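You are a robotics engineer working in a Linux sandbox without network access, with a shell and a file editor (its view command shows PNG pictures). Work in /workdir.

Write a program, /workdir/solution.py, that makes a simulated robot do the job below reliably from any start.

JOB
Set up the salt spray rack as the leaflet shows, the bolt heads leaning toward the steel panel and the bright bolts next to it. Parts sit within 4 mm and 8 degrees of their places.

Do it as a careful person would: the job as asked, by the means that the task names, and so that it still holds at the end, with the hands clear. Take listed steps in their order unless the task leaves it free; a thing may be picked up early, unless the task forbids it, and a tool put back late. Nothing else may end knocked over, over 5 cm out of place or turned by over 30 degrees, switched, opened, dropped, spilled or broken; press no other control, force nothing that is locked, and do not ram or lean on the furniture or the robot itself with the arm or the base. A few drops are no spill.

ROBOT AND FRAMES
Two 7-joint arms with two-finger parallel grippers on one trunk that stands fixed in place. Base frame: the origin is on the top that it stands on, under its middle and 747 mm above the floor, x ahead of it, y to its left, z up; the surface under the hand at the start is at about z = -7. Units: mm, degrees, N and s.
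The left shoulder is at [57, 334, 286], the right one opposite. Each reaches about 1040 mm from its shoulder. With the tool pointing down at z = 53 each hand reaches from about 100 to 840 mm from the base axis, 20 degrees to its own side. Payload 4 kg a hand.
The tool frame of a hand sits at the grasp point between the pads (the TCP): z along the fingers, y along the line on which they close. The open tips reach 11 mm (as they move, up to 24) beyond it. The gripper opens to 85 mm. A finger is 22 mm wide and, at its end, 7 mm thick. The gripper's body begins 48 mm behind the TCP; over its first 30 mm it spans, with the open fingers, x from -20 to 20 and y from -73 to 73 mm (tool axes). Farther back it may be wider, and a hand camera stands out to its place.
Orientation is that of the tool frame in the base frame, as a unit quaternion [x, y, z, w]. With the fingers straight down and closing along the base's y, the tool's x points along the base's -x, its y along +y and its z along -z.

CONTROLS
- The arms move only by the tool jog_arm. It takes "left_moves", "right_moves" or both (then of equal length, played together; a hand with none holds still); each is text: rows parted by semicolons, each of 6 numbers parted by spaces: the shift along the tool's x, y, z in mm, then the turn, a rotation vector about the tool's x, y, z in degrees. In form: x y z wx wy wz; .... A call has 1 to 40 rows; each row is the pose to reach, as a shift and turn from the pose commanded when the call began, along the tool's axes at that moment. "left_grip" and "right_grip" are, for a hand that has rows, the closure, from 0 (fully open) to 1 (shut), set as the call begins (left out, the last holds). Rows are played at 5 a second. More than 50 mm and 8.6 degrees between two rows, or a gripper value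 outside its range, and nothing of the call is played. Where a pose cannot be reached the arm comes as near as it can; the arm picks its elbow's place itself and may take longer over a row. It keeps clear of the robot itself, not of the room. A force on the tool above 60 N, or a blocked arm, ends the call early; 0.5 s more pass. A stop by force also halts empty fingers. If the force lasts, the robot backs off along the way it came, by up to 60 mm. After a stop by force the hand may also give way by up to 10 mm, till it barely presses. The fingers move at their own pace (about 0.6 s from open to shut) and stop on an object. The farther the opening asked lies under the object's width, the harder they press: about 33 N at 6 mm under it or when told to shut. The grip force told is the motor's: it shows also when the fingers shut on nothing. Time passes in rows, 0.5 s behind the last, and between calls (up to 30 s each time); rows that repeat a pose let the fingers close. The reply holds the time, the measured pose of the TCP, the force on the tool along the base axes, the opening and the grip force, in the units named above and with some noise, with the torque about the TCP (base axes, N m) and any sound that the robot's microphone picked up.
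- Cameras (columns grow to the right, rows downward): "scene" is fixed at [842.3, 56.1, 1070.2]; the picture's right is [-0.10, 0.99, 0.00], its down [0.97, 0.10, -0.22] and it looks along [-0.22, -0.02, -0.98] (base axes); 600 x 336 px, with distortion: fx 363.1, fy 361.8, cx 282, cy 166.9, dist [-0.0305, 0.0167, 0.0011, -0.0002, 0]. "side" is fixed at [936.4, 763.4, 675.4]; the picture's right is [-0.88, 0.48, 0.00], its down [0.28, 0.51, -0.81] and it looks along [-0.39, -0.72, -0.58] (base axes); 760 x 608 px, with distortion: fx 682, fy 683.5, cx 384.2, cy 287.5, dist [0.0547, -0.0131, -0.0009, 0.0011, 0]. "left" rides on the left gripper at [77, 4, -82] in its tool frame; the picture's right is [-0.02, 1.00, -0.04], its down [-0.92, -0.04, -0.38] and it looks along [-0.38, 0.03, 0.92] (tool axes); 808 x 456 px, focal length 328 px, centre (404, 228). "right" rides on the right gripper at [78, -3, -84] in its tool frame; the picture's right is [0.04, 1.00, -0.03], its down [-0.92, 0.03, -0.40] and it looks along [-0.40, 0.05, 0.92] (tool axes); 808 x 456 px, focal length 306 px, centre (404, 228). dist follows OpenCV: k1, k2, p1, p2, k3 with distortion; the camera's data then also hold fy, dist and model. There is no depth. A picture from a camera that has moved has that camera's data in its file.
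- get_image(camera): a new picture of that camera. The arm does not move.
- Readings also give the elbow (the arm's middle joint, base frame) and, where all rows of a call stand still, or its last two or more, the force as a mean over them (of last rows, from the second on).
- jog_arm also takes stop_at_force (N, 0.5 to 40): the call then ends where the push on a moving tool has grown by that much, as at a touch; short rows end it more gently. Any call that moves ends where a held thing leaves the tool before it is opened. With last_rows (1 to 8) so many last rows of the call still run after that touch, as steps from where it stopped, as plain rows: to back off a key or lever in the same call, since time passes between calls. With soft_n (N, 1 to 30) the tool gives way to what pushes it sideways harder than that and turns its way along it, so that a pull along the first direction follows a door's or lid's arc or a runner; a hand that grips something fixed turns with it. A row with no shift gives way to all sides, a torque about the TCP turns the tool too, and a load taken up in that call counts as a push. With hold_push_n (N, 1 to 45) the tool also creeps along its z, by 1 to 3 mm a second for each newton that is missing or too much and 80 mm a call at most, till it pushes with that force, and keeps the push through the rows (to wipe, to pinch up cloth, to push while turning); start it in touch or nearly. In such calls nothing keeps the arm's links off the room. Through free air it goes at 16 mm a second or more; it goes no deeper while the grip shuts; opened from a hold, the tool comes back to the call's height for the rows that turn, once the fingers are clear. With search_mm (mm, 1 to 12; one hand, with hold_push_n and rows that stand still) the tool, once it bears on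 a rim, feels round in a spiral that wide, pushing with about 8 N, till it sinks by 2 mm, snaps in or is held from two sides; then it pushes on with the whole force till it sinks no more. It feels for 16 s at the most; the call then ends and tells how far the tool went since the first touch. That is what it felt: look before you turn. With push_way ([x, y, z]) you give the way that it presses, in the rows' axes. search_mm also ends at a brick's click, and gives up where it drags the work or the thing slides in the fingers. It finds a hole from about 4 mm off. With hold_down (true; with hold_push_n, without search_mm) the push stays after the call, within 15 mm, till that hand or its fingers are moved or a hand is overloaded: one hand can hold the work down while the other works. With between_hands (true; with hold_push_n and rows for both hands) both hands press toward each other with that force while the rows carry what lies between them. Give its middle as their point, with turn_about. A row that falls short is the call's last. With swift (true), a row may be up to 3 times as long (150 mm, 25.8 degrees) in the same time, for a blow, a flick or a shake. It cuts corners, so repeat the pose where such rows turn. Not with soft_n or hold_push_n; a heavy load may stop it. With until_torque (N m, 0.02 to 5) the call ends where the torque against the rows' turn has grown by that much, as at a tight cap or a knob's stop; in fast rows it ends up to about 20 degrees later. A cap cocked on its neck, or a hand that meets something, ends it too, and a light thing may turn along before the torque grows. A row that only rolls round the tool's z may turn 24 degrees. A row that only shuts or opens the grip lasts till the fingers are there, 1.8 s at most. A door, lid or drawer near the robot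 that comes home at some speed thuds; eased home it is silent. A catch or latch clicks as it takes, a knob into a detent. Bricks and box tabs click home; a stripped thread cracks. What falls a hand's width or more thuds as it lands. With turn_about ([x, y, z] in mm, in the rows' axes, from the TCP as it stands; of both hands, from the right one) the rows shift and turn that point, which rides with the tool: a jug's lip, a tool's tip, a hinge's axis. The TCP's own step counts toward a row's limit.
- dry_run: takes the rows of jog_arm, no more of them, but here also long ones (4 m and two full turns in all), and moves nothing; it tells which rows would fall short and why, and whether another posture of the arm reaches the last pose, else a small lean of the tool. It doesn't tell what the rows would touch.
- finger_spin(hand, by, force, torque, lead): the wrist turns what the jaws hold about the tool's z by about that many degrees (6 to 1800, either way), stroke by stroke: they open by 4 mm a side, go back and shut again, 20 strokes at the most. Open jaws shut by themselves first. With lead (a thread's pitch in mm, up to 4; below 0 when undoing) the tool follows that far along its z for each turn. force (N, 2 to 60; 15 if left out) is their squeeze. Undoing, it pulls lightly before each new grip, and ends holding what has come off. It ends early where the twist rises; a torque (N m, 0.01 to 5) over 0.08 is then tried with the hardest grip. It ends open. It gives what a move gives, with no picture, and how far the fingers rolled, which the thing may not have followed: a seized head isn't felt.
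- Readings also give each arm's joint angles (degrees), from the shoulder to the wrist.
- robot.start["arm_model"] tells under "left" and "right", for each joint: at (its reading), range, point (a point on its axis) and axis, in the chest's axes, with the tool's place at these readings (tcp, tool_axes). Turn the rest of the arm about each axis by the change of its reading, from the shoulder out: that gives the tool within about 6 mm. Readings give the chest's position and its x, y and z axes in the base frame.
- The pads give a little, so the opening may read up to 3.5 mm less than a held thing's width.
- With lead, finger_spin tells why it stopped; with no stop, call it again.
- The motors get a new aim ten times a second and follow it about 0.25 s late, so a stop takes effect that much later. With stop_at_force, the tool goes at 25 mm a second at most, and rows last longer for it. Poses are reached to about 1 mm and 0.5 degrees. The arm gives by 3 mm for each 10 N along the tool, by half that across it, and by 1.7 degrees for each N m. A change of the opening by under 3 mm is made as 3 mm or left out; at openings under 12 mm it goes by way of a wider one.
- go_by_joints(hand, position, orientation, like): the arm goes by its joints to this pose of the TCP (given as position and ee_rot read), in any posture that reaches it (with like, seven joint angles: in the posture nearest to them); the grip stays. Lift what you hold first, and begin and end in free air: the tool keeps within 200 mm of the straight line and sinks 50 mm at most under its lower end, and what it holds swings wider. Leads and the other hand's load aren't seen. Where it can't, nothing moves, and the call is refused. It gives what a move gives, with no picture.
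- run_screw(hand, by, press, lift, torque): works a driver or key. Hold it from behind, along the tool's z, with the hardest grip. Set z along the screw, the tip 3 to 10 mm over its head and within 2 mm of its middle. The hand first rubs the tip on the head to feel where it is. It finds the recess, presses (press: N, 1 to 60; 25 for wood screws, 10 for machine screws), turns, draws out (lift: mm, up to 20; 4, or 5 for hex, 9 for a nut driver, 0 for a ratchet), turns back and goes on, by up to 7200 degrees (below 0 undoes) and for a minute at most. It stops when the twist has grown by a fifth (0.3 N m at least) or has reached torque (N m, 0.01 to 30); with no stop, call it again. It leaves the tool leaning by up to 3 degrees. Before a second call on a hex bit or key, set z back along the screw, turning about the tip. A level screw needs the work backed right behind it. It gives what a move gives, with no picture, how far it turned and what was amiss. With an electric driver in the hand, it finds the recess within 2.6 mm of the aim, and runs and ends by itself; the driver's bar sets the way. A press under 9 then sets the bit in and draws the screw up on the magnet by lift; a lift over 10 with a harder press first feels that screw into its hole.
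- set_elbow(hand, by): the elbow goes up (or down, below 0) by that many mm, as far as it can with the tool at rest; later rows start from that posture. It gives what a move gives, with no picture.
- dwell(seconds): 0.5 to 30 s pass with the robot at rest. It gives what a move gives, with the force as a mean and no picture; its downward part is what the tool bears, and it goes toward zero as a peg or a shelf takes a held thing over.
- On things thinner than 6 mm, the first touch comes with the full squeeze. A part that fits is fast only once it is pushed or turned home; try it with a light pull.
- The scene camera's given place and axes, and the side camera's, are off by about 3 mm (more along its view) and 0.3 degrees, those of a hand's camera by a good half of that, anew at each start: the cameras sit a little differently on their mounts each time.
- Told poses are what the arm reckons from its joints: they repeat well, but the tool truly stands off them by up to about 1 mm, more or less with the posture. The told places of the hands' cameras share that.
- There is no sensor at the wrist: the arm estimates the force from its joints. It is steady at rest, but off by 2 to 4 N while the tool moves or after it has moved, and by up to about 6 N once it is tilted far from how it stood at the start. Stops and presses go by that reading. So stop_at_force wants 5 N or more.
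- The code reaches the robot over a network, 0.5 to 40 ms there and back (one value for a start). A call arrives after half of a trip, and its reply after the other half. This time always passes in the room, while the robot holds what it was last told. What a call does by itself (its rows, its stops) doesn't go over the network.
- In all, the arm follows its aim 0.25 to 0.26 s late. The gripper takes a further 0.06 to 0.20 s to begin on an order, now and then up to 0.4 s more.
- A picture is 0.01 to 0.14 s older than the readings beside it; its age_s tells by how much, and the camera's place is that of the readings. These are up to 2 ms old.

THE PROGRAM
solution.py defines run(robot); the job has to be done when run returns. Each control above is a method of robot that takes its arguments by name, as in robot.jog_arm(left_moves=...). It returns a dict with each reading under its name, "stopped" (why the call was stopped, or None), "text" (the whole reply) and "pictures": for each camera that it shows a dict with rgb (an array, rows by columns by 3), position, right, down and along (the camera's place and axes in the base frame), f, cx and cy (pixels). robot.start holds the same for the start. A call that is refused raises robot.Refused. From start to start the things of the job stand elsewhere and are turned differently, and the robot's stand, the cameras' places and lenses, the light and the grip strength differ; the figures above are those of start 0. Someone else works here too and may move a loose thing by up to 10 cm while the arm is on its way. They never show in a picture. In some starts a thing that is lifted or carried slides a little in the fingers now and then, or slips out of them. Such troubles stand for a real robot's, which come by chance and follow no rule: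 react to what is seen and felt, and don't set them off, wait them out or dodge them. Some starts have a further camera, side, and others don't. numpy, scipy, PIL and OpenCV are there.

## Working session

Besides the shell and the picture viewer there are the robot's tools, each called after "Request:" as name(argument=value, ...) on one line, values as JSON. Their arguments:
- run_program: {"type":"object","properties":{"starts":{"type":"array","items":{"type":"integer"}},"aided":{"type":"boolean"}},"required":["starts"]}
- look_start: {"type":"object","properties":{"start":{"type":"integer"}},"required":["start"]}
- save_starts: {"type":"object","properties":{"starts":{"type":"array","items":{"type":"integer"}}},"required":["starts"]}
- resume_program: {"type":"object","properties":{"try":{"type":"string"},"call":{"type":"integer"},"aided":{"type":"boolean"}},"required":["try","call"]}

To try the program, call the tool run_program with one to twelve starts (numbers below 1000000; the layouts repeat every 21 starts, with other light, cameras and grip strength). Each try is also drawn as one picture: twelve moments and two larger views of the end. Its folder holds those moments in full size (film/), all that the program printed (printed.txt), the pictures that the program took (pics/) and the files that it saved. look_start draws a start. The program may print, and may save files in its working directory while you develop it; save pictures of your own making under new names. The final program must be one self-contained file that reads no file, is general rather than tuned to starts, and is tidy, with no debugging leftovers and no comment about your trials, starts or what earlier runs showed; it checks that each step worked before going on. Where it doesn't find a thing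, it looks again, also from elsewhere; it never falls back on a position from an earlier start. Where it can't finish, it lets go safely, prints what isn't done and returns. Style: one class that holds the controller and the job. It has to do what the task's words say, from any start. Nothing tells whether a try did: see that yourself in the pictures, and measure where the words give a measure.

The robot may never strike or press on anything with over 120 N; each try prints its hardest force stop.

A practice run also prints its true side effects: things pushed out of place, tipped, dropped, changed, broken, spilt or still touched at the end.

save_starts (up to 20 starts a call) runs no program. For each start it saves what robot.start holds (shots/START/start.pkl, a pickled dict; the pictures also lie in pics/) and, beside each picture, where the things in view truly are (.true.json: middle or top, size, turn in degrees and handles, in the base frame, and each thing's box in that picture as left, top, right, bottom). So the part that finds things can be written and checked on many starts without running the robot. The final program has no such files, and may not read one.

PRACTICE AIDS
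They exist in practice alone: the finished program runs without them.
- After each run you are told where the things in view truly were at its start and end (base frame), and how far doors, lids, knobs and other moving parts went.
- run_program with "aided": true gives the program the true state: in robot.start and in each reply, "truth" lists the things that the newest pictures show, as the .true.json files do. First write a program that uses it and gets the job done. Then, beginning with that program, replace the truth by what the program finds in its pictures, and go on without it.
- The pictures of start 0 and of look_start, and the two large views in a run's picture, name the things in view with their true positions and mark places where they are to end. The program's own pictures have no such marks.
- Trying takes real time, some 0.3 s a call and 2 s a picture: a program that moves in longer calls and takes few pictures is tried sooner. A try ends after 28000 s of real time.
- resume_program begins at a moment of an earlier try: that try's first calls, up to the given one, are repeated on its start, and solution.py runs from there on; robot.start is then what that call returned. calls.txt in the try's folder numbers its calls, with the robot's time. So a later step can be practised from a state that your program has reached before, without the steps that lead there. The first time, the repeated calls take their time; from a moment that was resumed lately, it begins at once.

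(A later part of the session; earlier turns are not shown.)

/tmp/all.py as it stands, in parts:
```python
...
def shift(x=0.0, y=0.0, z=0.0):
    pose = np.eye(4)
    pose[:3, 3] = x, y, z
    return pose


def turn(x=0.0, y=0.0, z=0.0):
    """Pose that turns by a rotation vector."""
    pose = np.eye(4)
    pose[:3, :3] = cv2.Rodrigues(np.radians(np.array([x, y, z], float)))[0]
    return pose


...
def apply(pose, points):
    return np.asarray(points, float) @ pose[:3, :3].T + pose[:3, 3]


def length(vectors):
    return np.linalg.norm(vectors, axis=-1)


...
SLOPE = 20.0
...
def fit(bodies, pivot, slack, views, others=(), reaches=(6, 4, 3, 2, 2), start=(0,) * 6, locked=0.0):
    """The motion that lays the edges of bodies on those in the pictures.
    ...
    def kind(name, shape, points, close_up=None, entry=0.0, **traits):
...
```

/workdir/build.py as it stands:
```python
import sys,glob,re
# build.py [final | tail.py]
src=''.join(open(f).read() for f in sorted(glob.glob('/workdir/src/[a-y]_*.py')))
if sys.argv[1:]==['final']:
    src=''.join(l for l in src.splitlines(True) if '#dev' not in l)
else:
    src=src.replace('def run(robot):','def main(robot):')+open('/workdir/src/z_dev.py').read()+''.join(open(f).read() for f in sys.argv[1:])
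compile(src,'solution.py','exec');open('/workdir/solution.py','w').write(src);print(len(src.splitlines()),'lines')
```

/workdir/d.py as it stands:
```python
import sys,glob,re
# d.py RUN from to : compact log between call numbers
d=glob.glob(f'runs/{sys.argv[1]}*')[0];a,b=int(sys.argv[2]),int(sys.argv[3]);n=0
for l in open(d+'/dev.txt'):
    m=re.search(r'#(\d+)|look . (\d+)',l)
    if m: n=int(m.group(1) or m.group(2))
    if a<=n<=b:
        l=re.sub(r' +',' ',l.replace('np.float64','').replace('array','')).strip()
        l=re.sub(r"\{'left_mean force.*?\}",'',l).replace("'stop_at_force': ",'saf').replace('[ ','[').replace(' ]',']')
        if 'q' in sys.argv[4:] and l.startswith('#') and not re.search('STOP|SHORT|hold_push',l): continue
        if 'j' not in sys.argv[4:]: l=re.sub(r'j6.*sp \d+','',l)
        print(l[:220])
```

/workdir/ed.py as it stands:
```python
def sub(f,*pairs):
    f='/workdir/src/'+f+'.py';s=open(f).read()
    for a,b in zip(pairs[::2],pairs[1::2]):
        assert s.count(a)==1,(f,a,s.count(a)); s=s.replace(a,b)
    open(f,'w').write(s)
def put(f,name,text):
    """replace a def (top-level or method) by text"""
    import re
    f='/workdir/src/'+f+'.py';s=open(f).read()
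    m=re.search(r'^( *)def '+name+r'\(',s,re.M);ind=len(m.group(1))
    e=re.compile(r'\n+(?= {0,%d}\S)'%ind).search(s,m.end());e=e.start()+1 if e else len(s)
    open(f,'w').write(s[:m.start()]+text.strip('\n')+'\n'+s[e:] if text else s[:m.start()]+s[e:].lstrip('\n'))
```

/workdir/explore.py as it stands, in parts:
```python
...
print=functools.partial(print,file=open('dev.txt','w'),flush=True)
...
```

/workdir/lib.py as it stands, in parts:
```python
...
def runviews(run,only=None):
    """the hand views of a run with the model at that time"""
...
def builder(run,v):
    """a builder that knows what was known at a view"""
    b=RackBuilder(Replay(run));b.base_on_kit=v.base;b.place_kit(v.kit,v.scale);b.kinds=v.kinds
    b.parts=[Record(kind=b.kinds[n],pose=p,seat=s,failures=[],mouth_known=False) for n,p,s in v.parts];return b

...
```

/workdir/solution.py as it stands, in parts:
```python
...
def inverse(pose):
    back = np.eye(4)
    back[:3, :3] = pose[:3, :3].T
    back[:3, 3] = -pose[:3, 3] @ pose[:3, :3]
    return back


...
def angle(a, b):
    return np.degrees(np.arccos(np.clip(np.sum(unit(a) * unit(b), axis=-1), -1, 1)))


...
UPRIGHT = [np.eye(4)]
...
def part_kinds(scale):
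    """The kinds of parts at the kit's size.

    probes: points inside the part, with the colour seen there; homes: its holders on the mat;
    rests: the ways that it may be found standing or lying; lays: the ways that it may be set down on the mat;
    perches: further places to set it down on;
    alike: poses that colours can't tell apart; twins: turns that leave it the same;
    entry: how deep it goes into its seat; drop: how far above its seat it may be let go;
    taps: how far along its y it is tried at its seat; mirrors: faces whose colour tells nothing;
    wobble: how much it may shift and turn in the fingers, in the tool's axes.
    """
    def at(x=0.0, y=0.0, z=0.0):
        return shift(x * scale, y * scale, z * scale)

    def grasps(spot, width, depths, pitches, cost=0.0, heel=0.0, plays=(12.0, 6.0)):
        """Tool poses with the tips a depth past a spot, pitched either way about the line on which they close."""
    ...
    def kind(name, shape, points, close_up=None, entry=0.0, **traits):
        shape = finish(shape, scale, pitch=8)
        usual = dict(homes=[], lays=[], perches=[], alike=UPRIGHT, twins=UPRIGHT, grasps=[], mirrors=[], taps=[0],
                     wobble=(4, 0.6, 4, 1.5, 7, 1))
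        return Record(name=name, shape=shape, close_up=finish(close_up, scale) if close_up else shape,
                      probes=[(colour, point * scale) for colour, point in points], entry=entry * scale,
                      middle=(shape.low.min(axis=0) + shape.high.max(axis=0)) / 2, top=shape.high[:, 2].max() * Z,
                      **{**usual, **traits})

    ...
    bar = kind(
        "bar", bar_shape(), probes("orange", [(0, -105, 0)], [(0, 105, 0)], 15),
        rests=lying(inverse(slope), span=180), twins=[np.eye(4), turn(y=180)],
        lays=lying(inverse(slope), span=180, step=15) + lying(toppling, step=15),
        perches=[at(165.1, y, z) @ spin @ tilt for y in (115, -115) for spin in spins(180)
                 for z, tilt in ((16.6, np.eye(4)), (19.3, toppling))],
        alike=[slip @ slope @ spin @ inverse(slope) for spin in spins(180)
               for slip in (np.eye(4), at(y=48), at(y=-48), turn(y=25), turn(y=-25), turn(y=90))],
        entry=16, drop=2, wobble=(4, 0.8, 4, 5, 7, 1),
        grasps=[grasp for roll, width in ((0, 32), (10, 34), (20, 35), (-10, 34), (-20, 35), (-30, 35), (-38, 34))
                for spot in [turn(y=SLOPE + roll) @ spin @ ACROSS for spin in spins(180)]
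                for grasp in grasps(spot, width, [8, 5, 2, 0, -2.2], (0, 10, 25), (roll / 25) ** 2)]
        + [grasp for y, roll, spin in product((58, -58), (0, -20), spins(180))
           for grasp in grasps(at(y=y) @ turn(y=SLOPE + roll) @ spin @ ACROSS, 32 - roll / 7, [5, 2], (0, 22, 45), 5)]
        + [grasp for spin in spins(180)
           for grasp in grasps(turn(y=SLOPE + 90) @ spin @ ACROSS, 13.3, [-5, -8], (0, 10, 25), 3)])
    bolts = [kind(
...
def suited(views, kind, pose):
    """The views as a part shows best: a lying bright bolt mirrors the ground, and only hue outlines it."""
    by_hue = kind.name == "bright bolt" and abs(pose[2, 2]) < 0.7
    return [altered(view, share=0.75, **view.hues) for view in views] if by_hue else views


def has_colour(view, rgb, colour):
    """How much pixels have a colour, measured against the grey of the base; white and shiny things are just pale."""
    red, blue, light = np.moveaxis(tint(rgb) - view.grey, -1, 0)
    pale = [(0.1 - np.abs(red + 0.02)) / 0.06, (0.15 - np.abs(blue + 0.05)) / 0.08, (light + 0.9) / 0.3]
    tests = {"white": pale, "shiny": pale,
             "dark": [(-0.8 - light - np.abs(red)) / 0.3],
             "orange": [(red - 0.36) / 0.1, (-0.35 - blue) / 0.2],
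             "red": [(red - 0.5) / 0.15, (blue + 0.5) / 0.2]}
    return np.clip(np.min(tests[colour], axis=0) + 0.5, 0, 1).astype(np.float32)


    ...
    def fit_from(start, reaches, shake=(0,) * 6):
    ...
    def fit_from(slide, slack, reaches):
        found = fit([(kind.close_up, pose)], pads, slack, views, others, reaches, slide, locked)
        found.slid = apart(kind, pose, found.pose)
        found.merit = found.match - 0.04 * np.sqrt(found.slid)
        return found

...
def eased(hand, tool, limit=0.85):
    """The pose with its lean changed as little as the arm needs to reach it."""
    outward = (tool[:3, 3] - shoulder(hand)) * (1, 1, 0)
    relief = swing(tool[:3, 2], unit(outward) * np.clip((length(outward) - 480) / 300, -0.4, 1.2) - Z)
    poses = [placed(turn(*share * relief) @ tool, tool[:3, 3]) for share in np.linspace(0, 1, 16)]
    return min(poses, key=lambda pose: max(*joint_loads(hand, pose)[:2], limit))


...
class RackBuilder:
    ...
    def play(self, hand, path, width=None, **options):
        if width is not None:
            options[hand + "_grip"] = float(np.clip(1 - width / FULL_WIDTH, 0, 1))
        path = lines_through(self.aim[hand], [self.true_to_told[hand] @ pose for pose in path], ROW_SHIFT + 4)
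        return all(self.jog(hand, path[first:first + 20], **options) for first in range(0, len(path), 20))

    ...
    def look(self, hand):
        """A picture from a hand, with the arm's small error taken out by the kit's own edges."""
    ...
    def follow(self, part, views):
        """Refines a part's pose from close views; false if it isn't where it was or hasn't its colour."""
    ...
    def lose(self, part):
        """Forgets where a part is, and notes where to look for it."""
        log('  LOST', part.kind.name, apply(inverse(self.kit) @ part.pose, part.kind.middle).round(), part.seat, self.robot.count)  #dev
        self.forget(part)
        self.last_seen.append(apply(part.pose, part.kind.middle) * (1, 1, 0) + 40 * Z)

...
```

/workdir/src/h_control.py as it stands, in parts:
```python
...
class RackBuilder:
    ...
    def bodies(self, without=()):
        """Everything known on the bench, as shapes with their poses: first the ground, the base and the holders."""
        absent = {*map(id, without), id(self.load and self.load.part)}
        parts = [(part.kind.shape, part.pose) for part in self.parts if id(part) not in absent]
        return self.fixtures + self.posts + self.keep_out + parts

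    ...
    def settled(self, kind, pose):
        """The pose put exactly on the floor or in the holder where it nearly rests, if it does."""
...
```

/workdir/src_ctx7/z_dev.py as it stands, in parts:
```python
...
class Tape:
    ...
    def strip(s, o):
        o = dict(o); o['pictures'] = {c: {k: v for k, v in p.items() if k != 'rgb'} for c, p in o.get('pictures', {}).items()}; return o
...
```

```bash
cd /workdir && grep -n "^kit\|found\|FOUND" runs/026_start200/dev.txt | head -24 | cut -c1-150; python3 d.py 026_start200 62 125 | cut -c1-170
```

```text
1:kit [483.23  53.69   2.48  -0.11  -0.02  -4.89] 0.942 0.724
27:kit [482.67  53.99   3.64  -0.02  -0.    -4.92] 0.94 0.751
look l 62 [0.6 -0.8 -0.2] [411] [498.]
follow plate [0.6 0.22 0.27 0.43 -0.27 0.03] 0.829 [136] [159.] 1
SEATED ('plate', -1) [0.41 -0.06 0.26] 0.5 62
== bar -1 62 ('left', 'costs', ([0.16, 0.26, 0.]), 'short', 0, 'lean', [9, 10])
#63 l n16 d [119.1 -187.9 37.7] miss [-0.7 0.2 0.7 -0.1 -0. 0.1] F [0.3, -2.1, 0.1] w 43.6 
look l 64 [-0.6 -0. 0.1] [337] [408.]
follow bar [-0.21 -0.14 0.56 0.3 -0.28 -0.06] 0.881 [156] [172.] 1
#65 l n4 d [0.8 -49.1 39.8] miss [-0.3 -0.1 0.3 -0.3 -0.2 -0.1] F [1.3, -1.1, -1.0] w 43.6 
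look l 66 [-0.2 -0.3 -0.6] [222] [287.]
follow bar [0.01 -0.02 -0.22 -0.42 -0.22 -0.01] 0.824 [154 197] [165. 256.] 1
#67 l n1 d [0.2 -0.1 4.5] miss [-0.1 -0.1 -0.6 -0.2 0.1 0.] F [-0.6, 0.4, -1.4] w 43.6 
#68 l n7 d [0. -0. 25.1] miss [-0.3 0.4 -0.3 -0.2 0.1 0.] F [-0.1, 0.3, 0.9] w 43.6  {saf10.0}
#69 l n3 d [-0. -0. -0.] miss [-0.4 0.5 -0.4 -0.2 0.1 0.] F [0.4, 0.7, 0.9] w 32.0  
gripped 31.963 32.0
#70 l n9 d [0. 4.9 -27.6] miss [0.2 0.1 -0.4 -0.2 0.1 0.] F [2.0, -2.2, -0.7] w 32.0 
#71 l n12 d [108. 190.5 -46.3] miss [0.7 0.9 0.5 0. 0.1 -0.1] F [1.7, -3.0, 0.8] w 32.0 
kit? [0.61 1.19 -0.48 -0.01 0.03 -0.2] 0.589 0.561
look l 72 [-0.4 -0.4 0.] [144] [243.]
grip [0.09 -0.25 0.48 1.01 -0.25 0.09] 0.764 [228.]
#73 l n3 d [-0.6 -3.4 18.] miss [0.5 0.2 0.7 0.3 0. -0.1] F [2.8, 0.0, 0.4] w 32.0  {saf12.0}
kit? [0.53 1.12 -0.23 0.01 0.04 -0.16] 0.67 0.612
look l 74 [-0.6 -0.4 -0.1] [120] [185.]
grip [-0.06 -0.07 0.36 -0.11 -0.2 -0.01] 0.737 [227.]
#75 l n2 d [-0.1 -0.3 1.8] miss [0.6 0.2 0. 0.4 0.1 -0.] F [2.1, -0.2, 0.4] w 32.0 
#76 l n12 d [-0.2 -3.6 19.7] miss [0.2 -0. -0.8 -0.1 -0.1 -0.1] F [0.5, 0.3, 3.5] w 32.0  {saf8.0}
down 0.782 entry 15.041 short 0.0
look l 77 [-0.5 -0.3 -0.3] [102] [148.]
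grip [0.04 0.03 0.06 0.1 0.05 0.05] 0.759 [215.]
placed 0.568 0.367
#78 l n3 d [-0. -0. -0.] miss [0.1 -0.2 0.2 -0.1 -0.1 -0.1] F [2.3, -1.4, 0.3] w 44.0  
#79 l n6 d [-0. -0. -60.] miss [0.2 -0.3 -0.2 -0.1 -0.1 -0.1] F [0.4, -1.4, -0.2] w 44.0 
look l 80 [-0.4 -0.5 -0.1] [312] [429.]
follow bar [0.11 -0.71 1.1 -0.73 -2.8 0.23] 0.833 [210] [247.] 1
SEATED ('bar', -1) [-0.38 -0.61 1.08] 2.9 80
== bar 1 80 ('right', 'costs', ([0.85, 0.45, 0.]), 'short', 0, 'lean', [9, 22])
REPOSE left 16.97 [0. -0.08 0.03 -0.07 -0.05 -0.08] [19.5, 41.0, -20.2, 79.1, 8.1, 70.8, 55.5] 4.865
#82 l n18 d [-454.7 155.8 -149.1] miss [-0. -0.3 1.2 -0.1 0.1 0.2] F [-0.7, -3.3, 0.3] w 44.0  
#83 r n20 d [530. 160.5 205.3] miss [0.5 -1. -1.1 0.3 0.1 -0.2] F [-0.8, 0.4, -1.2] w 42.4 
#84 r n2 d [-3.5 0.8 22.4] miss [0.8 -0.5 -1.2 0.3 0.1 -0.2] F [-0.9, 0.0, -0.5] w 42.4 
look r 85 [0.4 0.2 -0.3] [309] [409.]
follow bar [0.06 0.38 -0.14 -0.02 0.05 0.28] 0.771 [138] [174.] 1 settled
#86 r n4 d [0. 49.3 38.2] miss [-0.3 -0.3 -0.7 -0.1 -0.1 -0.] F [1.5, 1.6, 0.3] w 42.4 
kit? [0.51 0.22 0.35 -0. 0.01 -0.01] 0.678 0.66
look r 87 [0.6 0.3 -0.2] [157] [226.]
follow bar [0.18 -0.25 -0.53 -0.1 0.14 -0.21] 0.748 [138 162] [174. 222.] 1 settled
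#88 r n1 d [0.3 0.4 5.5] miss [-0.2 -0.5 -0.4 -0. -0. -0.2] F [-0.5, 0.5, -1.6] w 42.4 
#89 r n7 d [0. 0.1 25.1] miss [-0. -0.6 -0.7 -0. -0. -0.1] F [-0.2, 2.4, -0.6] w 42.4  {saf10.0}
#90 r n3 d [0. 0. 0.] miss [-0. -0.6 -0.7 -0. -0. -0.1] F [-0.3, 2.3, -0.5] w 30.4  
gripped 30.083 30.4
#91 r n9 d [4.6 -9.6 -25.9] miss [0.1 -0.8 -0.9 -0. -0. -0.2] F [-0.4, 2.9, -2.4] w 30.4 
#92 r n15 d [-31.3 -167. -89.5] miss [0.5 0.1 -0. -0.1 0. 0.3] F [0.6, 1.3, -2.4] w 30.0 
look r 93 [0.2 0.3 -0.7] [229] [270.]
grip [0.17 -0.23 0.43 -1.85 -0.44 -0.26] 0.634 [197.]
#94 r n3 d [-3.2 6.3 16.3] miss [0.3 0.7 -0.3 -0.2 0.1 0.3] F [0.2, 2.4, -0.8] w 30.0  {saf12.0}
look r 95 [0.4 0.4 -0.5] [225] [269.]
grip [-0.04 -0.11 0.25 -0.22 -0.22 -0.] 0.65 [195.]
#96 r n2 d [-0.1 0.9 1.9] miss [0.3 0.1 -1.3 0.1 0.2 0.3] F [-0.7, 2.1, -2.1] w 30.0 
#97 r n12 d [-3.4 7. 18.7] miss [2.8 -3. -9.1 0.2 0.6 -0.] F [0.0, 1.9, 1.2] w 30.0  {saf8.0} STOP stopped in row 10 (right hand): the force on the tool changed by as muc
down 9.983 entry 15.041 short 0.0
#98 r n6 d [4.4 -8.9 -23.] miss [0.1 0.1 -0.1 -0.4 -0.6 0.2] F [0.1, 2.9, -2.1] w 30.0 
#99 r n2 d [-0.4 -2.3 -4.7] miss [-0.2 -0. 0.1 -0.2 -0. 0.2] F [1.3, 2.2, -3.1] w 30.0  {saf12.0}
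#100 l n14 d [303.8 -46.8 99.] miss [0.1 1. 0.2 0.2 0. -0.] F [-0.6, -1.2, -0.3] w 85.2  
look r 101 [0.4 0.1 -0.7] [227] [270.]
look l 102 [0.4 0.7 0.6] [533] [622.]
grip [-0.54 -0.07 0.97 -0.29 -0.41 -0.12] 0.659 [198. 184.] SLID
#103 r n3 d [-2.6 6.2 15.4] miss [-0.7 0. 0.2 -0.1 -0.3 -0.] F [-0.9, 3.9, -2.5] w 30.0  {saf12.0}
look r 104 [0.3 0.1 -0.6] [229] [270.]
look l 105 [0.4 0.7 0.5] [534] [614.]
grip [0.03 0.01 0.02 -0.1 0.02 -0.02] 0.661 [197. 178.]
#106 r n2 d [-0.4 0.7 2.] miss [-0.4 0.1 -0.3 -0.2 -0.3 -0.] F [-0.7, 2.0, -1.0] w 30.0 
#107 r n12 d [-3.3 7.1 18.5] miss [1.3 -2.8 -8.2 0. -0. -0.2] F [-1.0, 3.3, 0.7] w 30.0  {saf8.0} STOP stopped in row 11 (right hand): the force on the tool changed by as
down 8.755 entry 15.041 short 0.0
#108 r n2 d [0. 0. -0.] miss [2.4 -1. 0.5 0.1 0.2 -0.1] F [0.3, 0.7, 4.5] w 30.0  {'hold_push_n': 10, 'search_mm': 3} 
SEARCHED 9.088
#109 r n6 d [4.4 -9. -22.9] miss [-0.2 0.5 4.7 0.2 -0.5 -0.6] F [-0.9, 2.5, -2.6] w 30.0  SHORT
#110 r n2 d [-1. -1.8 -8.5] miss [-0.1 0.5 2.3 0.1 -0.2 -0.5] F [-0.4, 3.3, -2.3] w 30.0  {saf12.0}
look r 111 [0.4 -0.9 -0.9] [218] [259.]
look l 112 [0.1 1.1 0.4] [528] [631.]
grip [-0.03 -0.03 0.14 0.14 -0.27 -0.17] 0.638 [198. 184.]
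#113 r n3 d [-3.1 5.4 16.1] miss [-1. 0.4 2.8 -0.2 -0.3 -0.1] F [-1.4, 3.6, -1.6] w 30.0  {saf12.0}
look r 114 [0.4 -0.9 -0.6] [212] [261.]
look l 115 [0.1 1.1 0.4] [501] [617.]
grip [-0.04 -0.01 0.13 0.19 -0.09 -0.04] 0.629 [198. 180.]
#116 r n2 d [-0.4 0.7 2.1] miss [-0.7 0.2 2.3 -0.1 -0.3 -0.1] F [-0.8, 3.2, -2.1] w 30.0 
#117 r n11 d [-3.3 7.1 18.] miss [1.8 -3.5 -7.8 -0. -0. -0.2] F [0.0, 2.3, 0.1] w 30.0  {saf8.0} STOP stopped in row 8 (right hand): the force on the tool changed by as m
down 8.749 entry 15.041 short 0.0
#118 r n2 d [0. 0. -0.] miss [0.3 -0.6 0.7 0.4 -0.1 0.1] F [-4.8, 1.1, 4.6] w 30.0  {'hold_push_n': 10, 'search_mm': 4} 
SEARCHED 8.405
#119 r n6 d [4.3 -9. -22.9] miss [-2. 3.9 3. -0.3 -0.1 0.1] F [0.4, 2.1, -2.5] w 30.0  SHORT
#120 r n2 d [2.4 -5.2 -9.7] miss [0.5 -0.3 0.4 0. -0.2 0.] F [-1.0, 2.0, -3.3] w 30.0  {saf12.0}
kit? [-2.43 0.61 1. -0.01 -0. 0.01] 0.696 0.671
KIT MOVED [-2.43 0.61 1. -0.01 -0. 0.01]
look r 121 [0.2 -0.4 -1.1] [178] [251.]
base? [-2.36 0.38 -0.52 0.01 0. 0.13] 0.838 0.314
BASE MOVED [-2.36 0.38 -0. -0. -0. 0.13]
kit? [1.84 -1.44 0.09 -0. -0.01 -0.12] 0.869 0.821
KIT MOVED [1.84 -1.44 0.09 -0. -0.01 -0.12]
look l 122 [0. 0.1 -0.1] [538] [615.]
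grip [-0.03 -0.01 0.12 0.15 -0.07 0.05] 0.526 [197. 184.]
#123 r n3 d [-3.9 4.1 16.9] miss [0.1 -0.4 0.3 0. -0. 0.5] F [-1.2, 3.5, -1.2] w 30.0  {saf12.0}
look r 124 [1.2 0.1 -0.5] [216] [256.]
look l 125 [0.1 0.1 -0.] [522] [611.]
grip [0.11 0. -0.36 -0.06 0.25 -0.01] 0.683 [197. 180.]
```

```bash
cd /workdir && cat > t54.py <<'E'
from lib import *
import re
log=lambda *a:None
FLIP=turn(y=SLOPE)@turn(z=180)@turn(y=-SLOPE)
def groups(run):
    L=open(f'runs/{run}/dev.txt').read().split('\n');looks=[];out=[]
    for l in L:
        m=re.match(r'\s*look . (\d+)',l)
        if m: looks.append(int(m[1]))
        if l.strip().startswith('follow bar'):
            n=len(re.findall(r'\[([^\]]*)\]',l)[1].split());out.append(looks[-n:])
    return out
for run in sys.argv[1:]:
    G=groups(run);V={v.number:v for v in runviews(run,sum(G,[]))};row=[]
    for g in G:
        vs=[V[n] for n in g];b=builder(run,vs[-1]);tcp=vs[0].carrier[:3,3]
        part=min([p for p in b.parts if p.kind.name=='bar'],key=lambda p:length(p.pose[:3,3]-tcp));kind=part.kind;others=b.bodies(without=[part]);r=[]
        for a in (np.eye(4),FLIP):
            pose,slack=b.settled(kind,part.pose@a),(2,2,.2,.15,.15,6)
            if pose is None: pose,slack=part.pose@a,(2,2,1,2,2,6)
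            r.append(fit([(kind.close_up,pose)],shift(*apply(pose,kind.middle)),slack,vs,others,(7,5,3,2,2)))
        row.append('%s%d:%+.2f'%('S' if part.pose[2,3]>60 else 'p' if abs(part.pose[2,2])>.99 else 'l',len(g),r[0].match-r[1].match))
    print(run.ljust(13),*row,flush=True)
E
python3 t54.py 026_start200 $(ls runs | grep -E "^0(18|21|22)_" | grep -v "t52\|t61")
```

```text
026_start200  p1:+0.06 p2:+0.06 S1:+0.06 l1:-0.11 l2:-0.09 l1:-0.09 l1:-0.08 l2:-0.10
018_start53   p1:+0.10 p2:+0.12 S1:+0.08 l1:-0.00 l2:+0.00 l1:+0.09 l2:+0.11 S1:+0.10
018_start54   p1:+0.06 p2:+0.10 p1:+0.11 p2:+0.14 l1:+0.10 l2:+0.12 S1:+0.08 l1:+0.03 l2:+0.08
018_start55   p1:+0.14 p2:+0.11 S2:+0.05 l1:+0.10 l2:+0.10 S1:+0.13
018_start57   p1:+0.10 p2:+0.13 S1:+0.05 p1:+0.09 p2:+0.11 S1:+0.05
018_start58   p1:+0.10 p2:+0.12 S1:+0.05 p1:+0.09 p2:+0.11 S1:+0.08
018_start62   p1:+0.10 p2:+0.10 S2:+0.08 l1:+0.11 l2:+0.14 S2:+0.06
018_start65   p1:+0.13 p2:+0.11 S1:+0.09 p1:+0.13 p2:+0.11 S1:+0.08
018_start66   p1:+0.07 p2:+0.13 S1:+0.10 p1:+0.12 p2:+0.14 S1:+0.09
021_start56   p1:+0.12 p2:+0.13 S1:+0.05 p1:+0.14 p2:+0.12 S2:+0.06
021_start60   p1:+0.10 p2:+0.09 S1:+0.06 l1:+0.10 l2:+0.14 S1:+0.07
021_start63   p1:+0.12 p2:+0.13 S1:+0.04 p1:+0.13 p2:+0.11 S1:+0.06
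021_start73   p1:+0.09 p2:+0.13 S1:+0.11 p1:+0.08 p2:+0.15 S1:+0.09
021_start75   p1:+0.09 p2:+0.12 S1:+0.05 l1:+0.12 l2:+0.10 S1:+0.06
021_start82   p1:+0.10 p2:+0.13 S1:+0.08 l1:+0.18 l2:+0.15 S1:+0.07
022_start102  p1:+0.10 p2:+0.10 S1:+0.10 l1:+0.11 l2:+0.11 S2:+0.09
022_start104  p1:+0.11 p2:+0.11 S1:+0.05 l1:+0.10 l2:+0.11 S1:+0.08
022_start84   p1:+0.12 p2:+0.12 S1:+0.06 p1:+0.09 p2:+0.11 S1:+0.08
022_start89   p1:+0.08 p2:+0.08 S2:+0.09 p1:+0.12 p2:+0.08 S1:+0.07
022_start90   p1:+0.13 p2:+0.13 S1:+0.10 p1:+0.10 p2:+0.13 S1:+0.11
022_start95   p1:+0.11 p2:+0.09 S1:+0.11 l1:+0.12 l2:+0.09 S1:+0.11
```

```bash
cd /workdir && grep -n "def follow(self" -A18 src/h_control.py | cut -c1-200; grep -n "def approach" -A22 src/i_handle.py | cut -c1-150; grep -n "def transfer" -A24 src/i_handle.py | cut -c1-150
```

```text
408:    def follow(self, part, views):
409-        """Refines a part's pose from close views; false if it isn't where it was or hasn't its colour."""
410-        kind, others = part.kind, self.bodies(without=[part])
411-        pose, slack = self.settled(kind, part.pose), (2, 2, 0.2, 0.15, 0.15, 6)
412-        if pose is None:
413-            pose, slack = part.pose, (2, 2, 1, 2, 2, 6)
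414-        views = suited(views, kind, pose)
415-        found = fit([(kind.close_up, pose)], shift(*apply(pose, kind.middle)), slack, views, others, (7, 5, 3, 2, 2))
416-        colour = colour_match(kind, found.pose, views, others) if len(views) > 1 else 1
417-        log('   follow', kind.name, found.step, found.match, found.hits, found.counts, colour, 'settled' * (slack[2] < 1))  #dev
418-        if found.hits[-1] < FAIR_MATCH * found.counts[-1] or found.match < FAIR_MATCH or colour < 0.5:
419-            return False
420-        part.pose = found.pose
421-        return True
422-
423-    def forget(self, part):
424-        self.parts = [each for each in self.parts if each is not part]
425-
426-    def lose(self, part):
153:    def approach(self, part, way):
154-        """Looks at a part from two sides on the way in and puts the open fingers round it."""
155-        hand, grasp, views = way.hand, way.grasp, []
156-        width, above = grasp.width + way.play, eased(hand, part.pose @ grasp.tool @ shift(z=-LOOK_BACK))
157-        besides = [pose for pose in (above @ shift(y=50), above @ shift(y=-50))
158-                   if strain(hand, pose) < np.inf and room(hand, [pose], width, self.bodies(), 15) >= 15]
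159-        if not self.travel(hand, max(besides, key=lambda pose: pose[2, 3], default=above), width):
160-            return False
161-        for backs in ((LOOK_BACK, LOOK_CLOSE, LOOK_CLOSE), (LOOK_CLOSE - 5,)):
162-            views.append(self.look(hand))
163-            if not self.follow(part, views):
164-                self.lose(part)
165-                return False
166-            if not self.play(hand, [eased(hand, part.pose @ grasp.tool @ shift(z=-back), 1) for back in backs]):
167-                return False
168-        return self.move(hand, part.pose @ grasp.tool, 5, stop_at_force=TOUCH + 2)
169-
170-    def unwedged(self, part):
171-        """The part's pose, but in line with the slot if it leans in one: there it would jam when pulled."""
172-        home = self.kit @ part.kind.homes[0] if part.kind.name == "panel" else part.pose
173-        local = inverse(home) @ part.pose
174-        if length(local[:3, 3]) > 6 or angle(local[:3, 2], Z) > 8:
175-            return part.pose
349:    def transfer(self, part, plan):
350-        """Moves a part as planned and looks where it has come to rest."""
351-        part.failures.append((plan.take.hand, plan.take.grasp))
352-        self.errand, way = [plan.take, plan.put], plan.put
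353-        if not self.pick(part, plan.take):
354-            return
355-        entry = part.kind.entry if self.seat_at(part.kind, way.pose) else 20
356-        if not self.lower(way, entry) and self.still_holding():
357-            way = self.set_down_anywhere(plan.take)
358-        if self.still_holding():
359-            there = length((self.held_pose() - way.pose)[:3, 3]) < max(part.kind.drop, way.short) + 6
360-            part.pose, eyes = way.pose if there else self.held_pose(), self.load.eyes
361-            self.release(way)
362-            seen = self.follow(part, [self.look(hand) for hand in eyes])
363-            if not seen or (self.seat_at(part.kind, way.pose) and not self.claim_seat(part)):
364-                self.lose(part)
365-
366-    # ------------------------------------------------------------ the job
367-
368-    def seated(self):
369-        return {part.seat: part for part in self.parts if part.seat}
370-
371-    def undone(self):
372-        return [(name, place) for name in STEPS for place in STEPS[name] if (name, place) not in self.seated()]
373-
```

```bash
cd /workdir && python3 - <<'E'
from ed import *
sub('h_control', '''        kind, others = part.kind, self.bodies(without=[part])
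        pose, slack = self.settled(kind, part.pose), (2, 2, 0.2, 0.15, 0.15, 6)
        if pose is None:
            pose, slack = part.pose, (2, 2, 1, 2, 2, 6)
        views = suited(views, kind, pose)
        found = fit([(kind.close_up, pose)], shift(*apply(pose, kind.middle)), slack, views, others, (7, 5, 3, 2, 2))
''','''        def fit_from(start):
            pose, slack = self.settled(kind, start), (2, 2, 0.2, 0.15, 0.15, 6)
            if pose is None:
                pose, slack = start, (2, 2, 1, 2, 2, 6)
            return fit([(kind.close_up, pose)], shift(*apply(pose, kind.middle)), slack, views, others, (7, 5, 3, 2, 2))

        kind, others, views = part.kind, self.bodies(without=[part]), suited(views, part.kind, part.pose)
        found = fit_from(part.pose)
        for rival in (fit_from(part.pose @ reversal) for reversal in kind.reversals):
            if rival.match > found.match + 0.03:
                log('   REVERSED')  #dev
                found = rival
''',", colour, 'settled' * (slack[2] < 1))",", colour)")
sub('i_handle','''            views.append(self.look(hand))
            if not self.follow(part, views):
                self.lose(part)
                return False
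            if not self.play(hand, [eased(hand, part.pose @ grasp.tool @ shift(z=-back), 1) for back in backs]):
                return False
''','''            views.append(self.look(hand))
            if not self.follow(part, views):
                self.lose(part)
                return False
            path = [eased(hand, part.pose @ grasp.tool @ shift(z=-back), 1) for back in backs]
            if angle(part.pose[:3, 1], way.pose[:3, 1]) > 90 or not self.play(hand, path):
                return False
''')
sub('e_kinds','''    alike: poses that colours can't tell apart; twins: turns that leave it the same;
''','''    alike: poses that colours can't tell apart; reversals: those of them that only a close look can;
    twins: turns that leave it the same;
''','''usual = dict(homes=[], lays=[], perches=[], alike=UPRIGHT, twins=UPRIGHT, grasps=[], mirrors=[], taps=[0],
                     wobble=''','''usual = dict(homes=[], lays=[], perches=[], alike=UPRIGHT, reversals=[], twins=UPRIGHT, grasps=[], mirrors=[],
                     taps=[0], wobble=''',
'''        entry=16, drop=2, wobble=(4, 0.8, 4, 5, 7, 1),''','''        reversals=[slope @ turn(z=180) @ inverse(slope)], entry=16, drop=2, wobble=(4, 0.8, 4, 5, 7, 1),''')
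E
python3 build.py final; awk 'length>120' solution.py; python3 build.py; grep -n "SLIP\|LOST" q.py | head; sed -i 's/LOST|/LOST|REVERSED|/' q.py; cat q.py
```

```text
1952 lines
2025 lines
10:        elif 'LOST' in l: out.append('LOST@%d'%n+re.sub(r'[ .]+',' ',l[6:l.index(']')+1]))
14:        elif 'STOP ' in l and 'stop_at_force' not in l: out.append('SLIP' if 'thing left' in l else 'STOP@%d(%s)'%(n,l.split('STOP ')[1][28:70]))
# q.py RUNPREFIX: terse events
import sys,glob,re
for d in sorted(glob.glob(f'runs/{sys.argv[1]}*')):
    L=open(d+'/dev.txt').read().splitlines();out=[];n=0
    for l in L:
        m=re.match(r' +#(\d+)',l)
        if m: n=int(m.group(1))
        w=l.split()
        if l.startswith('=='): out.append('|'+' '.join(re.match(r'== (\D+?) (-?\d) ',l).groups()).replace(' bolt','')+('(NOPLAN)' if l.endswith('None') else ''))
        elif 'LOST' in l: out.append('LOST@%d'%n+re.sub(r'[ .]+',' ',l[6:l.index(']')+1]))
        elif l.endswith('TAP'): out.append('tap')
        elif 'SLID' in l: out.append('slid')
        elif w and w[0]=='grip' and float(l.split(']')[1].split()[0])<.38: out.append('unseen')
        elif 'STOP ' in l and 'stop_at_force' not in l: out.append('SLIP' if 'thing left' in l else 'STOP@%d(%s)'%(n,l.split('STOP ')[1][28:70]))
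        elif 'SHORT' in l and 'hold_push' not in l: out.append('short@%d'%n)
        elif w and w[0] in('STOPOVER','SEARCHED','KIT','BASE','REFUSED','NO','DROPTEST','NUDGE','Traceback','mouth'): out.append(w[0]+'@%d'%n)
    print(d[5:],' '.join(out),L[-1][:22])
```

Request:
run_program(starts=[200,120,124,85,87,91])

```text
start 200: the program ran to its end; ended at 596 s after 350 calls; force stops 0; side effects: none; picture: runs/027_start200/film.png
truly, at the start (base frame, mm): notched side plate middle [461.0, -147.0, 48.0], turned 85.0 degrees; sloping specimen bar middle [673.0, -52.0, 11.0], turned -139.0 degrees; bright specimen bolt middle [671.0, 402.0, 29.0], turned 98.0 degrees; bright specimen bolt middle [700.0, 416.0, 29.0], turned -147.0 degrees; bright specimen bolt middle [596.0, -218.0, 31.0], turned 107.0 degrees; fog measuring tube middle [555.0, -181.0, 51.0], turned 148.0 degrees; fog funnel middle [384.0, -307.0, 54.0], turned 145.0 degrees; notched side plate middle [496.0, 256.0, 48.0], turned 85.0 degrees; sloping specimen bar middle [647.0, 148.0, 20.0], turned 85.0 degrees; black specimen bolt middle [641.0, 302.0, 31.0], turned 82.0 degrees; black specimen bolt middle [593.0, -258.0, 31.0], turned 170.0 degrees; black specimen bolt middle [561.0, -299.0, 29.0], turned 152.0 degrees; fog measuring tube middle [568.0, 434.0, 51.0], turned 149.0 degrees; fog funnel middle [473.0, 396.0, 54.0], turned 156.0 degrees; steel reference panel middle [590.0, 238.0, 45.0], turned 85.0 degrees; salt spray rack leaflet middle [226.0, 101.0, 129.0], turned 80.0 degrees
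truly, at the end (base frame, mm): notched side plate middle [476.0, -26.0, 49.0], turned 85.0 degrees; sloping specimen bar middle [512.0, 51.0, 82.0], turned 85.0 degrees; bright specimen bolt middle [508.0, 51.0, 71.0], turned 85.0 degrees; bright specimen bolt middle [505.0, 6.0, 71.0], turned -95.0 degrees; bright specimen bolt middle [512.0, 96.0, 71.0], turned 30.0 degrees; fog measuring tube middle [473.0, -65.0, 55.0], turned -53.0 degrees; fog funnel middle [473.0, -65.0, 137.0], turned 142.0 degrees; notched side plate middle [490.0, 133.0, 49.0], turned 85.0 degrees; sloping specimen bar middle [455.0, 57.0, 82.0], turned 85.0 degrees; black specimen bolt middle [456.0, 102.0, 71.0], turned 143.0 degrees; black specimen bolt middle [452.0, 57.0, 71.0], turned -95.0 degrees; black specimen bolt middle [448.0, 12.0, 71.0], turned -153.0 degrees; fog measuring tube middle [493.0, 173.0, 55.0], turned 140.0 degrees; fog funnel middle [493.0, 173.0, 137.0], turned 112.0 degrees; steel reference panel middle [556.0, 47.0, 62.0], turned 85.0 degrees; orange cloth middle [368.0, 636.0, 14.0], its own corners [[267.0, 564.0, 17.0], [321.0, 650.0, 0.0], [462.0, 659.0, -3.0], [334.0, 597.0, 38.0]], 23% lying open

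start 120: the program ran to its end; ended at 559 s after 318 calls; force stops 0; side effects: none; picture: runs/027_start120/film.png
truly, at the start (base frame, mm): notched side plate middle [216.0, -117.0, 50.0], turned 49.0 degrees; sloping specimen bar middle [401.0, -231.0, 11.0], turned 46.0 degrees; bright specimen bolt middle [218.0, -294.0, 31.0], turned -178.0 degrees; bright specimen bolt middle [242.0, -271.0, 31.0], turned 49.0 degrees; bright specimen bolt middle [646.0, 170.0, 33.0], turned -16.0 degrees; fog measuring tube middle [194.0, -201.0, 53.0], turned -80.0 degrees; fog funnel middle [70.0, -155.0, 48.0], turned 70.0 degrees; notched side plate middle [476.0, 187.0, 50.0], turned 49.0 degrees; sloping specimen bar middle [536.0, 13.0, 22.0], turned -131.0 degrees; black specimen bolt middle [594.0, 149.0, 31.0], turned -7.0 degrees; black specimen bolt middle [286.0, -219.0, 31.0], turned 96.0 degrees; black specimen bolt middle [733.0, 215.0, 31.0], turned 133.0 degrees; fog measuring tube middle [613.0, 372.0, 45.0], turned -46.0 degrees; fog funnel middle [561.0, 279.0, 59.0], turned -62.0 degrees; steel reference panel middle [542.0, 119.0, 47.0], turned 49.0 degrees; salt spray rack leaflet middle [236.0, 256.0, 131.0], turned 54.0 degrees
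truly, at the end (base frame, mm): notched side plate middle [297.0, -28.0, 51.0], turned 49.0 degrees; sloping specimen bar middle [370.0, 15.0, 83.0], turned 49.0 degrees; bright specimen bolt middle [339.0, -17.0, 73.0], turned -131.0 degrees; bright specimen bolt middle [368.0, 16.0, 73.0], turned -8.0 degrees; bright specimen bolt middle [397.0, 50.0, 73.0], turned 49.0 degrees; fog measuring tube middle [273.0, -58.0, 56.0], turned -129.0 degrees; fog funnel middle [273.0, -59.0, 137.0], turned 83.0 degrees; notched side plate middle [401.0, 92.0, 51.0], turned 49.0 degrees; sloping specimen bar middle [328.0, 50.0, 83.0], turned 50.0 degrees; black specimen bolt middle [354.0, 86.0, 73.0], turned -6.0 degrees; black specimen bolt middle [325.0, 52.0, 73.0], turned 172.0 degrees; black specimen bolt middle [296.0, 18.0, 73.0], turned 106.0 degrees; fog measuring tube middle [426.0, 121.0, 56.0], turned -73.0 degrees; fog funnel middle [426.0, 122.0, 137.0], turned -94.0 degrees; steel reference panel middle [404.0, -16.0, 64.0], turned 49.0 degrees; orange cloth middle [594.0, 572.0, 16.0], its own corners [[470.0, 573.0, 19.0], [564.0, 611.0, 2.0], [685.0, 536.0, 0.0], [545.0, 560.0, 40.0]], 23% lying open

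start 124: the program ran to its end; ended at 585 s after 341 calls; force stops 0; side effects: none; picture: runs/027_start124/film.png
truly, at the start (base frame, mm): notched side plate middle [450.0, -106.0, 46.0], turned 97.0 degrees; sloping specimen bar middle [681.0, -58.0, 1.0], turned -86.0 degrees; bright specimen bolt middle [563.0, -244.0, 26.0], turned -31.0 degrees; bright specimen bolt middle [558.0, -197.0, 26.0], turned 110.0 degrees; bright specimen bolt middle [634.0, -128.0, 26.0], turned 33.0 degrees; fog measuring tube middle [537.0, -95.0, 49.0], turned -154.0 degrees; fog funnel middle [470.0, -234.0, 56.0], turned 30.0 degrees; notched side plate middle [402.0, 305.0, 46.0], turned 97.0 degrees; sloping specimen bar middle [576.0, 228.0, 17.0], turned -83.0 degrees; black specimen bolt middle [539.0, 382.0, 29.0], turned 112.0 degrees; black specimen bolt middle [615.0, 429.0, 19.0], turned -78.0 degrees; black specimen bolt middle [609.0, 505.0, 19.0], turned 62.0 degrees; fog measuring tube middle [456.0, 486.0, 49.0], turned 101.0 degrees; fog funnel middle [313.0, 474.0, 52.0], turned 29.0 degrees; steel reference panel middle [500.0, 307.0, 43.0], turned 97.0 degrees; spray rack base middle [449.0, 102.0, 21.0], turned 97.0 degrees
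truly, at the end (base frame, mm): notched side plate middle [440.0, 19.0, 47.0], turned 97.0 degrees; sloping specimen bar middle [460.0, 104.0, 81.0], turned 97.0 degrees; bright specimen bolt middle [462.0, 58.0, 70.0], turned -25.0 degrees; bright specimen bolt middle [457.0, 104.0, 70.0], turned 39.0 degrees; bright specimen bolt middle [451.0, 149.0, 70.0], turned 154.0 degrees; fog measuring tube middle [445.0, -21.0, 53.0], turned -152.0 degrees; fog funnel middle [445.0, -21.0, 137.0], turned 43.0 degrees; notched side plate middle [421.0, 182.0, 47.0], turned 97.0 degrees; sloping specimen bar middle [403.0, 97.0, 81.0], turned 97.0 degrees; black specimen bolt middle [394.0, 143.0, 70.0], turned 155.0 degrees; black specimen bolt middle [399.0, 97.0, 70.0], turned -25.0 degrees; black specimen bolt middle [405.0, 51.0, 70.0], turned 97.0 degrees; fog measuring tube middle [417.0, 221.0, 53.0], turned 103.0 degrees; fog funnel middle [417.0, 222.0, 137.0], turned -48.0 degrees; steel reference panel middle [506.0, 109.0, 61.0], turned 97.0 degrees; orange cloth middle [202.0, 647.0, 11.0], its own corners [[118.0, 556.0, 14.0], [154.0, 652.0, -3.0], [290.0, 689.0, -6.0], [178.0, 603.0, 35.0]], 23% lying open

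start 85: the program ran to its end; ended at 591 s after 330 calls; force stops 0; side effects: none; picture: runs/027_start85/film.png
truly, at the start (base frame, mm): notched side plate middle [405.0, -150.0, 46.0], turned 92.0 degrees; sloping specimen bar middle [562.0, -51.0, 18.0], turned 92.0 degrees; bright specimen bolt middle [506.0, 343.0, 27.0], turned 62.0 degrees; bright specimen bolt middle [549.0, -245.0, 29.0], turned 49.0 degrees; bright specimen bolt middle [580.0, -177.0, 27.0], turned 28.0 degrees; fog measuring tube middle [477.0, -116.0, 49.0], turned 13.0 degrees; fog funnel middle [360.0, -322.0, 52.0], turned -127.0 degrees; notched side plate middle [393.0, 255.0, 46.0], turned 92.0 degrees; sloping specimen bar middle [556.0, 166.0, 18.0], turned 92.0 degrees; black specimen bolt middle [560.0, 378.0, 27.0], turned 169.0 degrees; black specimen bolt middle [550.0, -285.0, 29.0], turned -162.0 degrees; black specimen bolt middle [539.0, 490.0, 19.0], turned 142.0 degrees; fog measuring tube middle [483.0, 481.0, 41.0], turned 42.0 degrees; fog funnel middle [336.0, 441.0, 52.0], turned -153.0 degrees; steel reference panel middle [488.0, 249.0, 43.0], turned 92.0 degrees; spray rack base middle [421.0, 53.0, 21.0], turned 92.0 degrees
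truly, at the end (base frame, mm): notched side plate middle [406.0, -28.0, 47.0], turned 92.0 degrees; sloping specimen bar middle [375.0, 52.0, 80.0], turned 92.0 degrees; bright specimen bolt middle [427.0, 99.0, 69.0], turned 149.0 degrees; bright specimen bolt middle [430.0, 8.0, 69.0], turned 151.0 degrees; bright specimen bolt middle [428.0, 54.0, 69.0], turned 92.0 degrees; fog measuring tube middle [400.0, 172.0, 53.0], turned 170.0 degrees; fog funnel middle [407.0, -67.0, 135.0], turned -130.0 degrees; notched side plate middle [401.0, 133.0, 47.0], turned 92.0 degrees; sloping specimen bar middle [431.0, 54.0, 80.0], turned 92.0 degrees; black specimen bolt middle [371.0, 98.0, 69.0], turned -146.0 degrees; black specimen bolt middle [372.0, 52.0, 69.0], turned -88.0 degrees; black specimen bolt middle [373.0, 7.0, 69.0], turned 150.0 degrees; fog measuring tube middle [407.0, -67.0, 53.0], turned 36.0 degrees; fog funnel middle [401.0, 172.0, 135.0], turned 136.0 degrees; steel reference panel middle [477.0, 55.0, 60.0], turned 92.0 degrees; orange cloth middle [222.0, 617.0, 12.0], its own corners [[130.0, 534.0, 15.0], [173.0, 626.0, -3.0], [313.0, 652.0, -5.0], [193.0, 575.0, 36.0]], 23% lying open

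start 87: the program ran to its end; ended at 1606 s after 788 calls; force stops 0; side effects: none; picture: runs/027_start87/film.png
truly, at the start (base frame, mm): notched side plate middle [456.0, -118.0, 48.0], turned 92.0 degrees; sloping specimen bar middle [628.0, -16.0, 20.0], turned -85.0 degrees; bright specimen bolt middle [582.0, -256.0, 29.0], turned -7.0 degrees; bright specimen bolt middle [607.0, 403.0, 29.0], turned 11.0 degrees; bright specimen bolt middle [569.0, -159.0, 29.0], turned -175.0 degrees; fog measuring tube middle [534.0, -173.0, 51.0], turned 78.0 degrees; fog funnel middle [415.0, -241.0, 54.0], turned -90.0 degrees; notched side plate middle [444.0, 292.0, 48.0], turned 92.0 degrees; sloping specimen bar middle [598.0, 208.0, 18.0], turned -79.0 degrees; black specimen bolt middle [585.0, 356.0, 32.0], turned -67.0 degrees; black specimen bolt middle [667.0, 388.0, 21.0], turned -129.0 degrees; black specimen bolt middle [602.0, -214.0, 32.0], turned 123.0 degrees; fog measuring tube middle [375.0, 464.0, 51.0], turned 168.0 degrees; fog funnel middle [441.0, 523.0, 47.0], turned -170.0 degrees; steel reference panel middle [541.0, 285.0, 46.0], turned 92.0 degrees; salt spray rack leaflet middle [198.0, 45.0, 129.0], turned 103.0 degrees
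truly, at the end (base frame, mm): notched side plate middle [480.0, 3.0, 56.0], turned 100.0 degrees; sloping specimen bar middle [437.0, 79.0, 93.0], turned 102.0 degrees; bright specimen bolt middle [582.0, -256.0, 29.0], turned -7.0 degrees; bright specimen bolt middle [607.0, 403.0, 29.0], turned 11.0 degrees; bright specimen bolt middle [569.0, -160.0, 29.0], turned -175.0 degrees; fog measuring tube middle [534.0, -173.0, 51.0], turned 78.0 degrees; fog funnel middle [416.0, -241.0, 54.0], turned -90.0 degrees; notched side plate middle [448.0, 163.0, 49.0], turned 100.0 degrees; sloping specimen bar middle [642.0, 207.0, 12.0], turned 92.0 degrees; black specimen bolt middle [585.0, 356.0, 32.0], turned -67.0 degrees; black specimen bolt middle [667.0, 388.0, 21.0], turned -129.0 degrees; black specimen bolt middle [602.0, -214.0, 32.0], turned 123.0 degrees; fog measuring tube middle [375.0, 464.0, 51.0], turned 168.0 degrees; fog funnel middle [441.0, 523.0, 47.0], turned -170.0 degrees; steel reference panel middle [541.0, 285.0, 46.0], turned 92.0 degrees; orange cloth middle [274.0, 651.0, 13.0], its own corners [[182.0, 568.0, 16.0], [225.0, 660.0, -1.0], [365.0, 686.0, -3.0], [245.0, 609.0, 38.0]], 23% lying open
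Not in the rack: bar, bar, black bolt, black bolt, black bolt, bright bolt, bright bolt, bright bolt, panel, tube, tube, funnel, funnel

start 91: the program ran to its end; ended at 573 s after 319 calls; force stops 0; side effects: none; picture: runs/027_start91/film.png
truly, at the start (base frame, mm): notched side plate middle [549.0, -200.0, 44.0], turned 135.0 degrees; sloping specimen bar middle [594.0, -23.0, 16.0], turned 135.0 degrees; bright specimen bolt middle [731.0, -227.0, 25.0], turned -8.0 degrees; bright specimen bolt middle [314.0, 197.0, 25.0], turned 59.0 degrees; bright specimen bolt middle [667.0, -153.0, 25.0], turned 102.0 degrees; fog measuring tube middle [625.0, -248.0, 47.0], turned -176.0 degrees; fog funnel middle [583.0, -353.0, 42.0], turned -121.0 degrees; notched side plate middle [266.0, 81.0, 44.0], turned 135.0 degrees; sloping specimen bar middle [443.0, 127.0, 16.0], turned 135.0 degrees; black specimen bolt middle [291.0, 280.0, 25.0], turned -65.0 degrees; black specimen bolt middle [715.0, -170.0, 28.0], turned 86.0 degrees; black specimen bolt middle [241.0, 352.0, 18.0], turned 14.0 degrees; fog measuring tube middle [268.0, 227.0, 47.0], turned -41.0 degrees; fog funnel middle [128.0, 139.0, 50.0], turned -18.0 degrees; steel reference panel middle [339.0, 140.0, 41.0], turned 135.0 degrees; salt spray rack leaflet middle [263.0, -257.0, 126.0], turned 131.0 degrees
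truly, at the end (base frame, mm): notched side plate middle [467.0, -112.0, 45.0], turned 135.0 degrees; sloping specimen bar middle [391.0, -76.0, 78.0], turned 136.0 degrees; bright specimen bolt middle [460.0, -70.0, 67.0], turned 77.0 degrees; bright specimen bolt middle [396.0, -8.0, 67.0], turned -44.0 degrees; bright specimen bolt middle [428.0, -39.0, 67.0], turned -166.0 degrees; fog measuring tube middle [494.0, -139.0, 51.0], turned -178.0 degrees; fog funnel middle [494.0, -140.0, 131.0], turned -106.0 degrees; notched side plate middle [354.0, -1.0, 45.0], turned 135.0 degrees; sloping specimen bar middle [430.0, -37.0, 78.0], turned 136.0 degrees; black specimen bolt middle [357.0, -47.0, 67.0], turned -102.0 degrees; black specimen bolt middle [389.0, -78.0, 67.0], turned 135.0 degrees; black specimen bolt middle [421.0, -109.0, 67.0], turned -44.0 degrees; fog measuring tube middle [328.0, 26.0, 51.0], turned -54.0 degrees; fog funnel middle [327.0, 26.0, 131.0], turned -106.0 degrees; steel reference panel middle [461.0, -5.0, 58.0], turned 135.0 degrees; salt spray rack leaflet middle [263.0, -257.0, 126.0], turned 131.0 degrees
```

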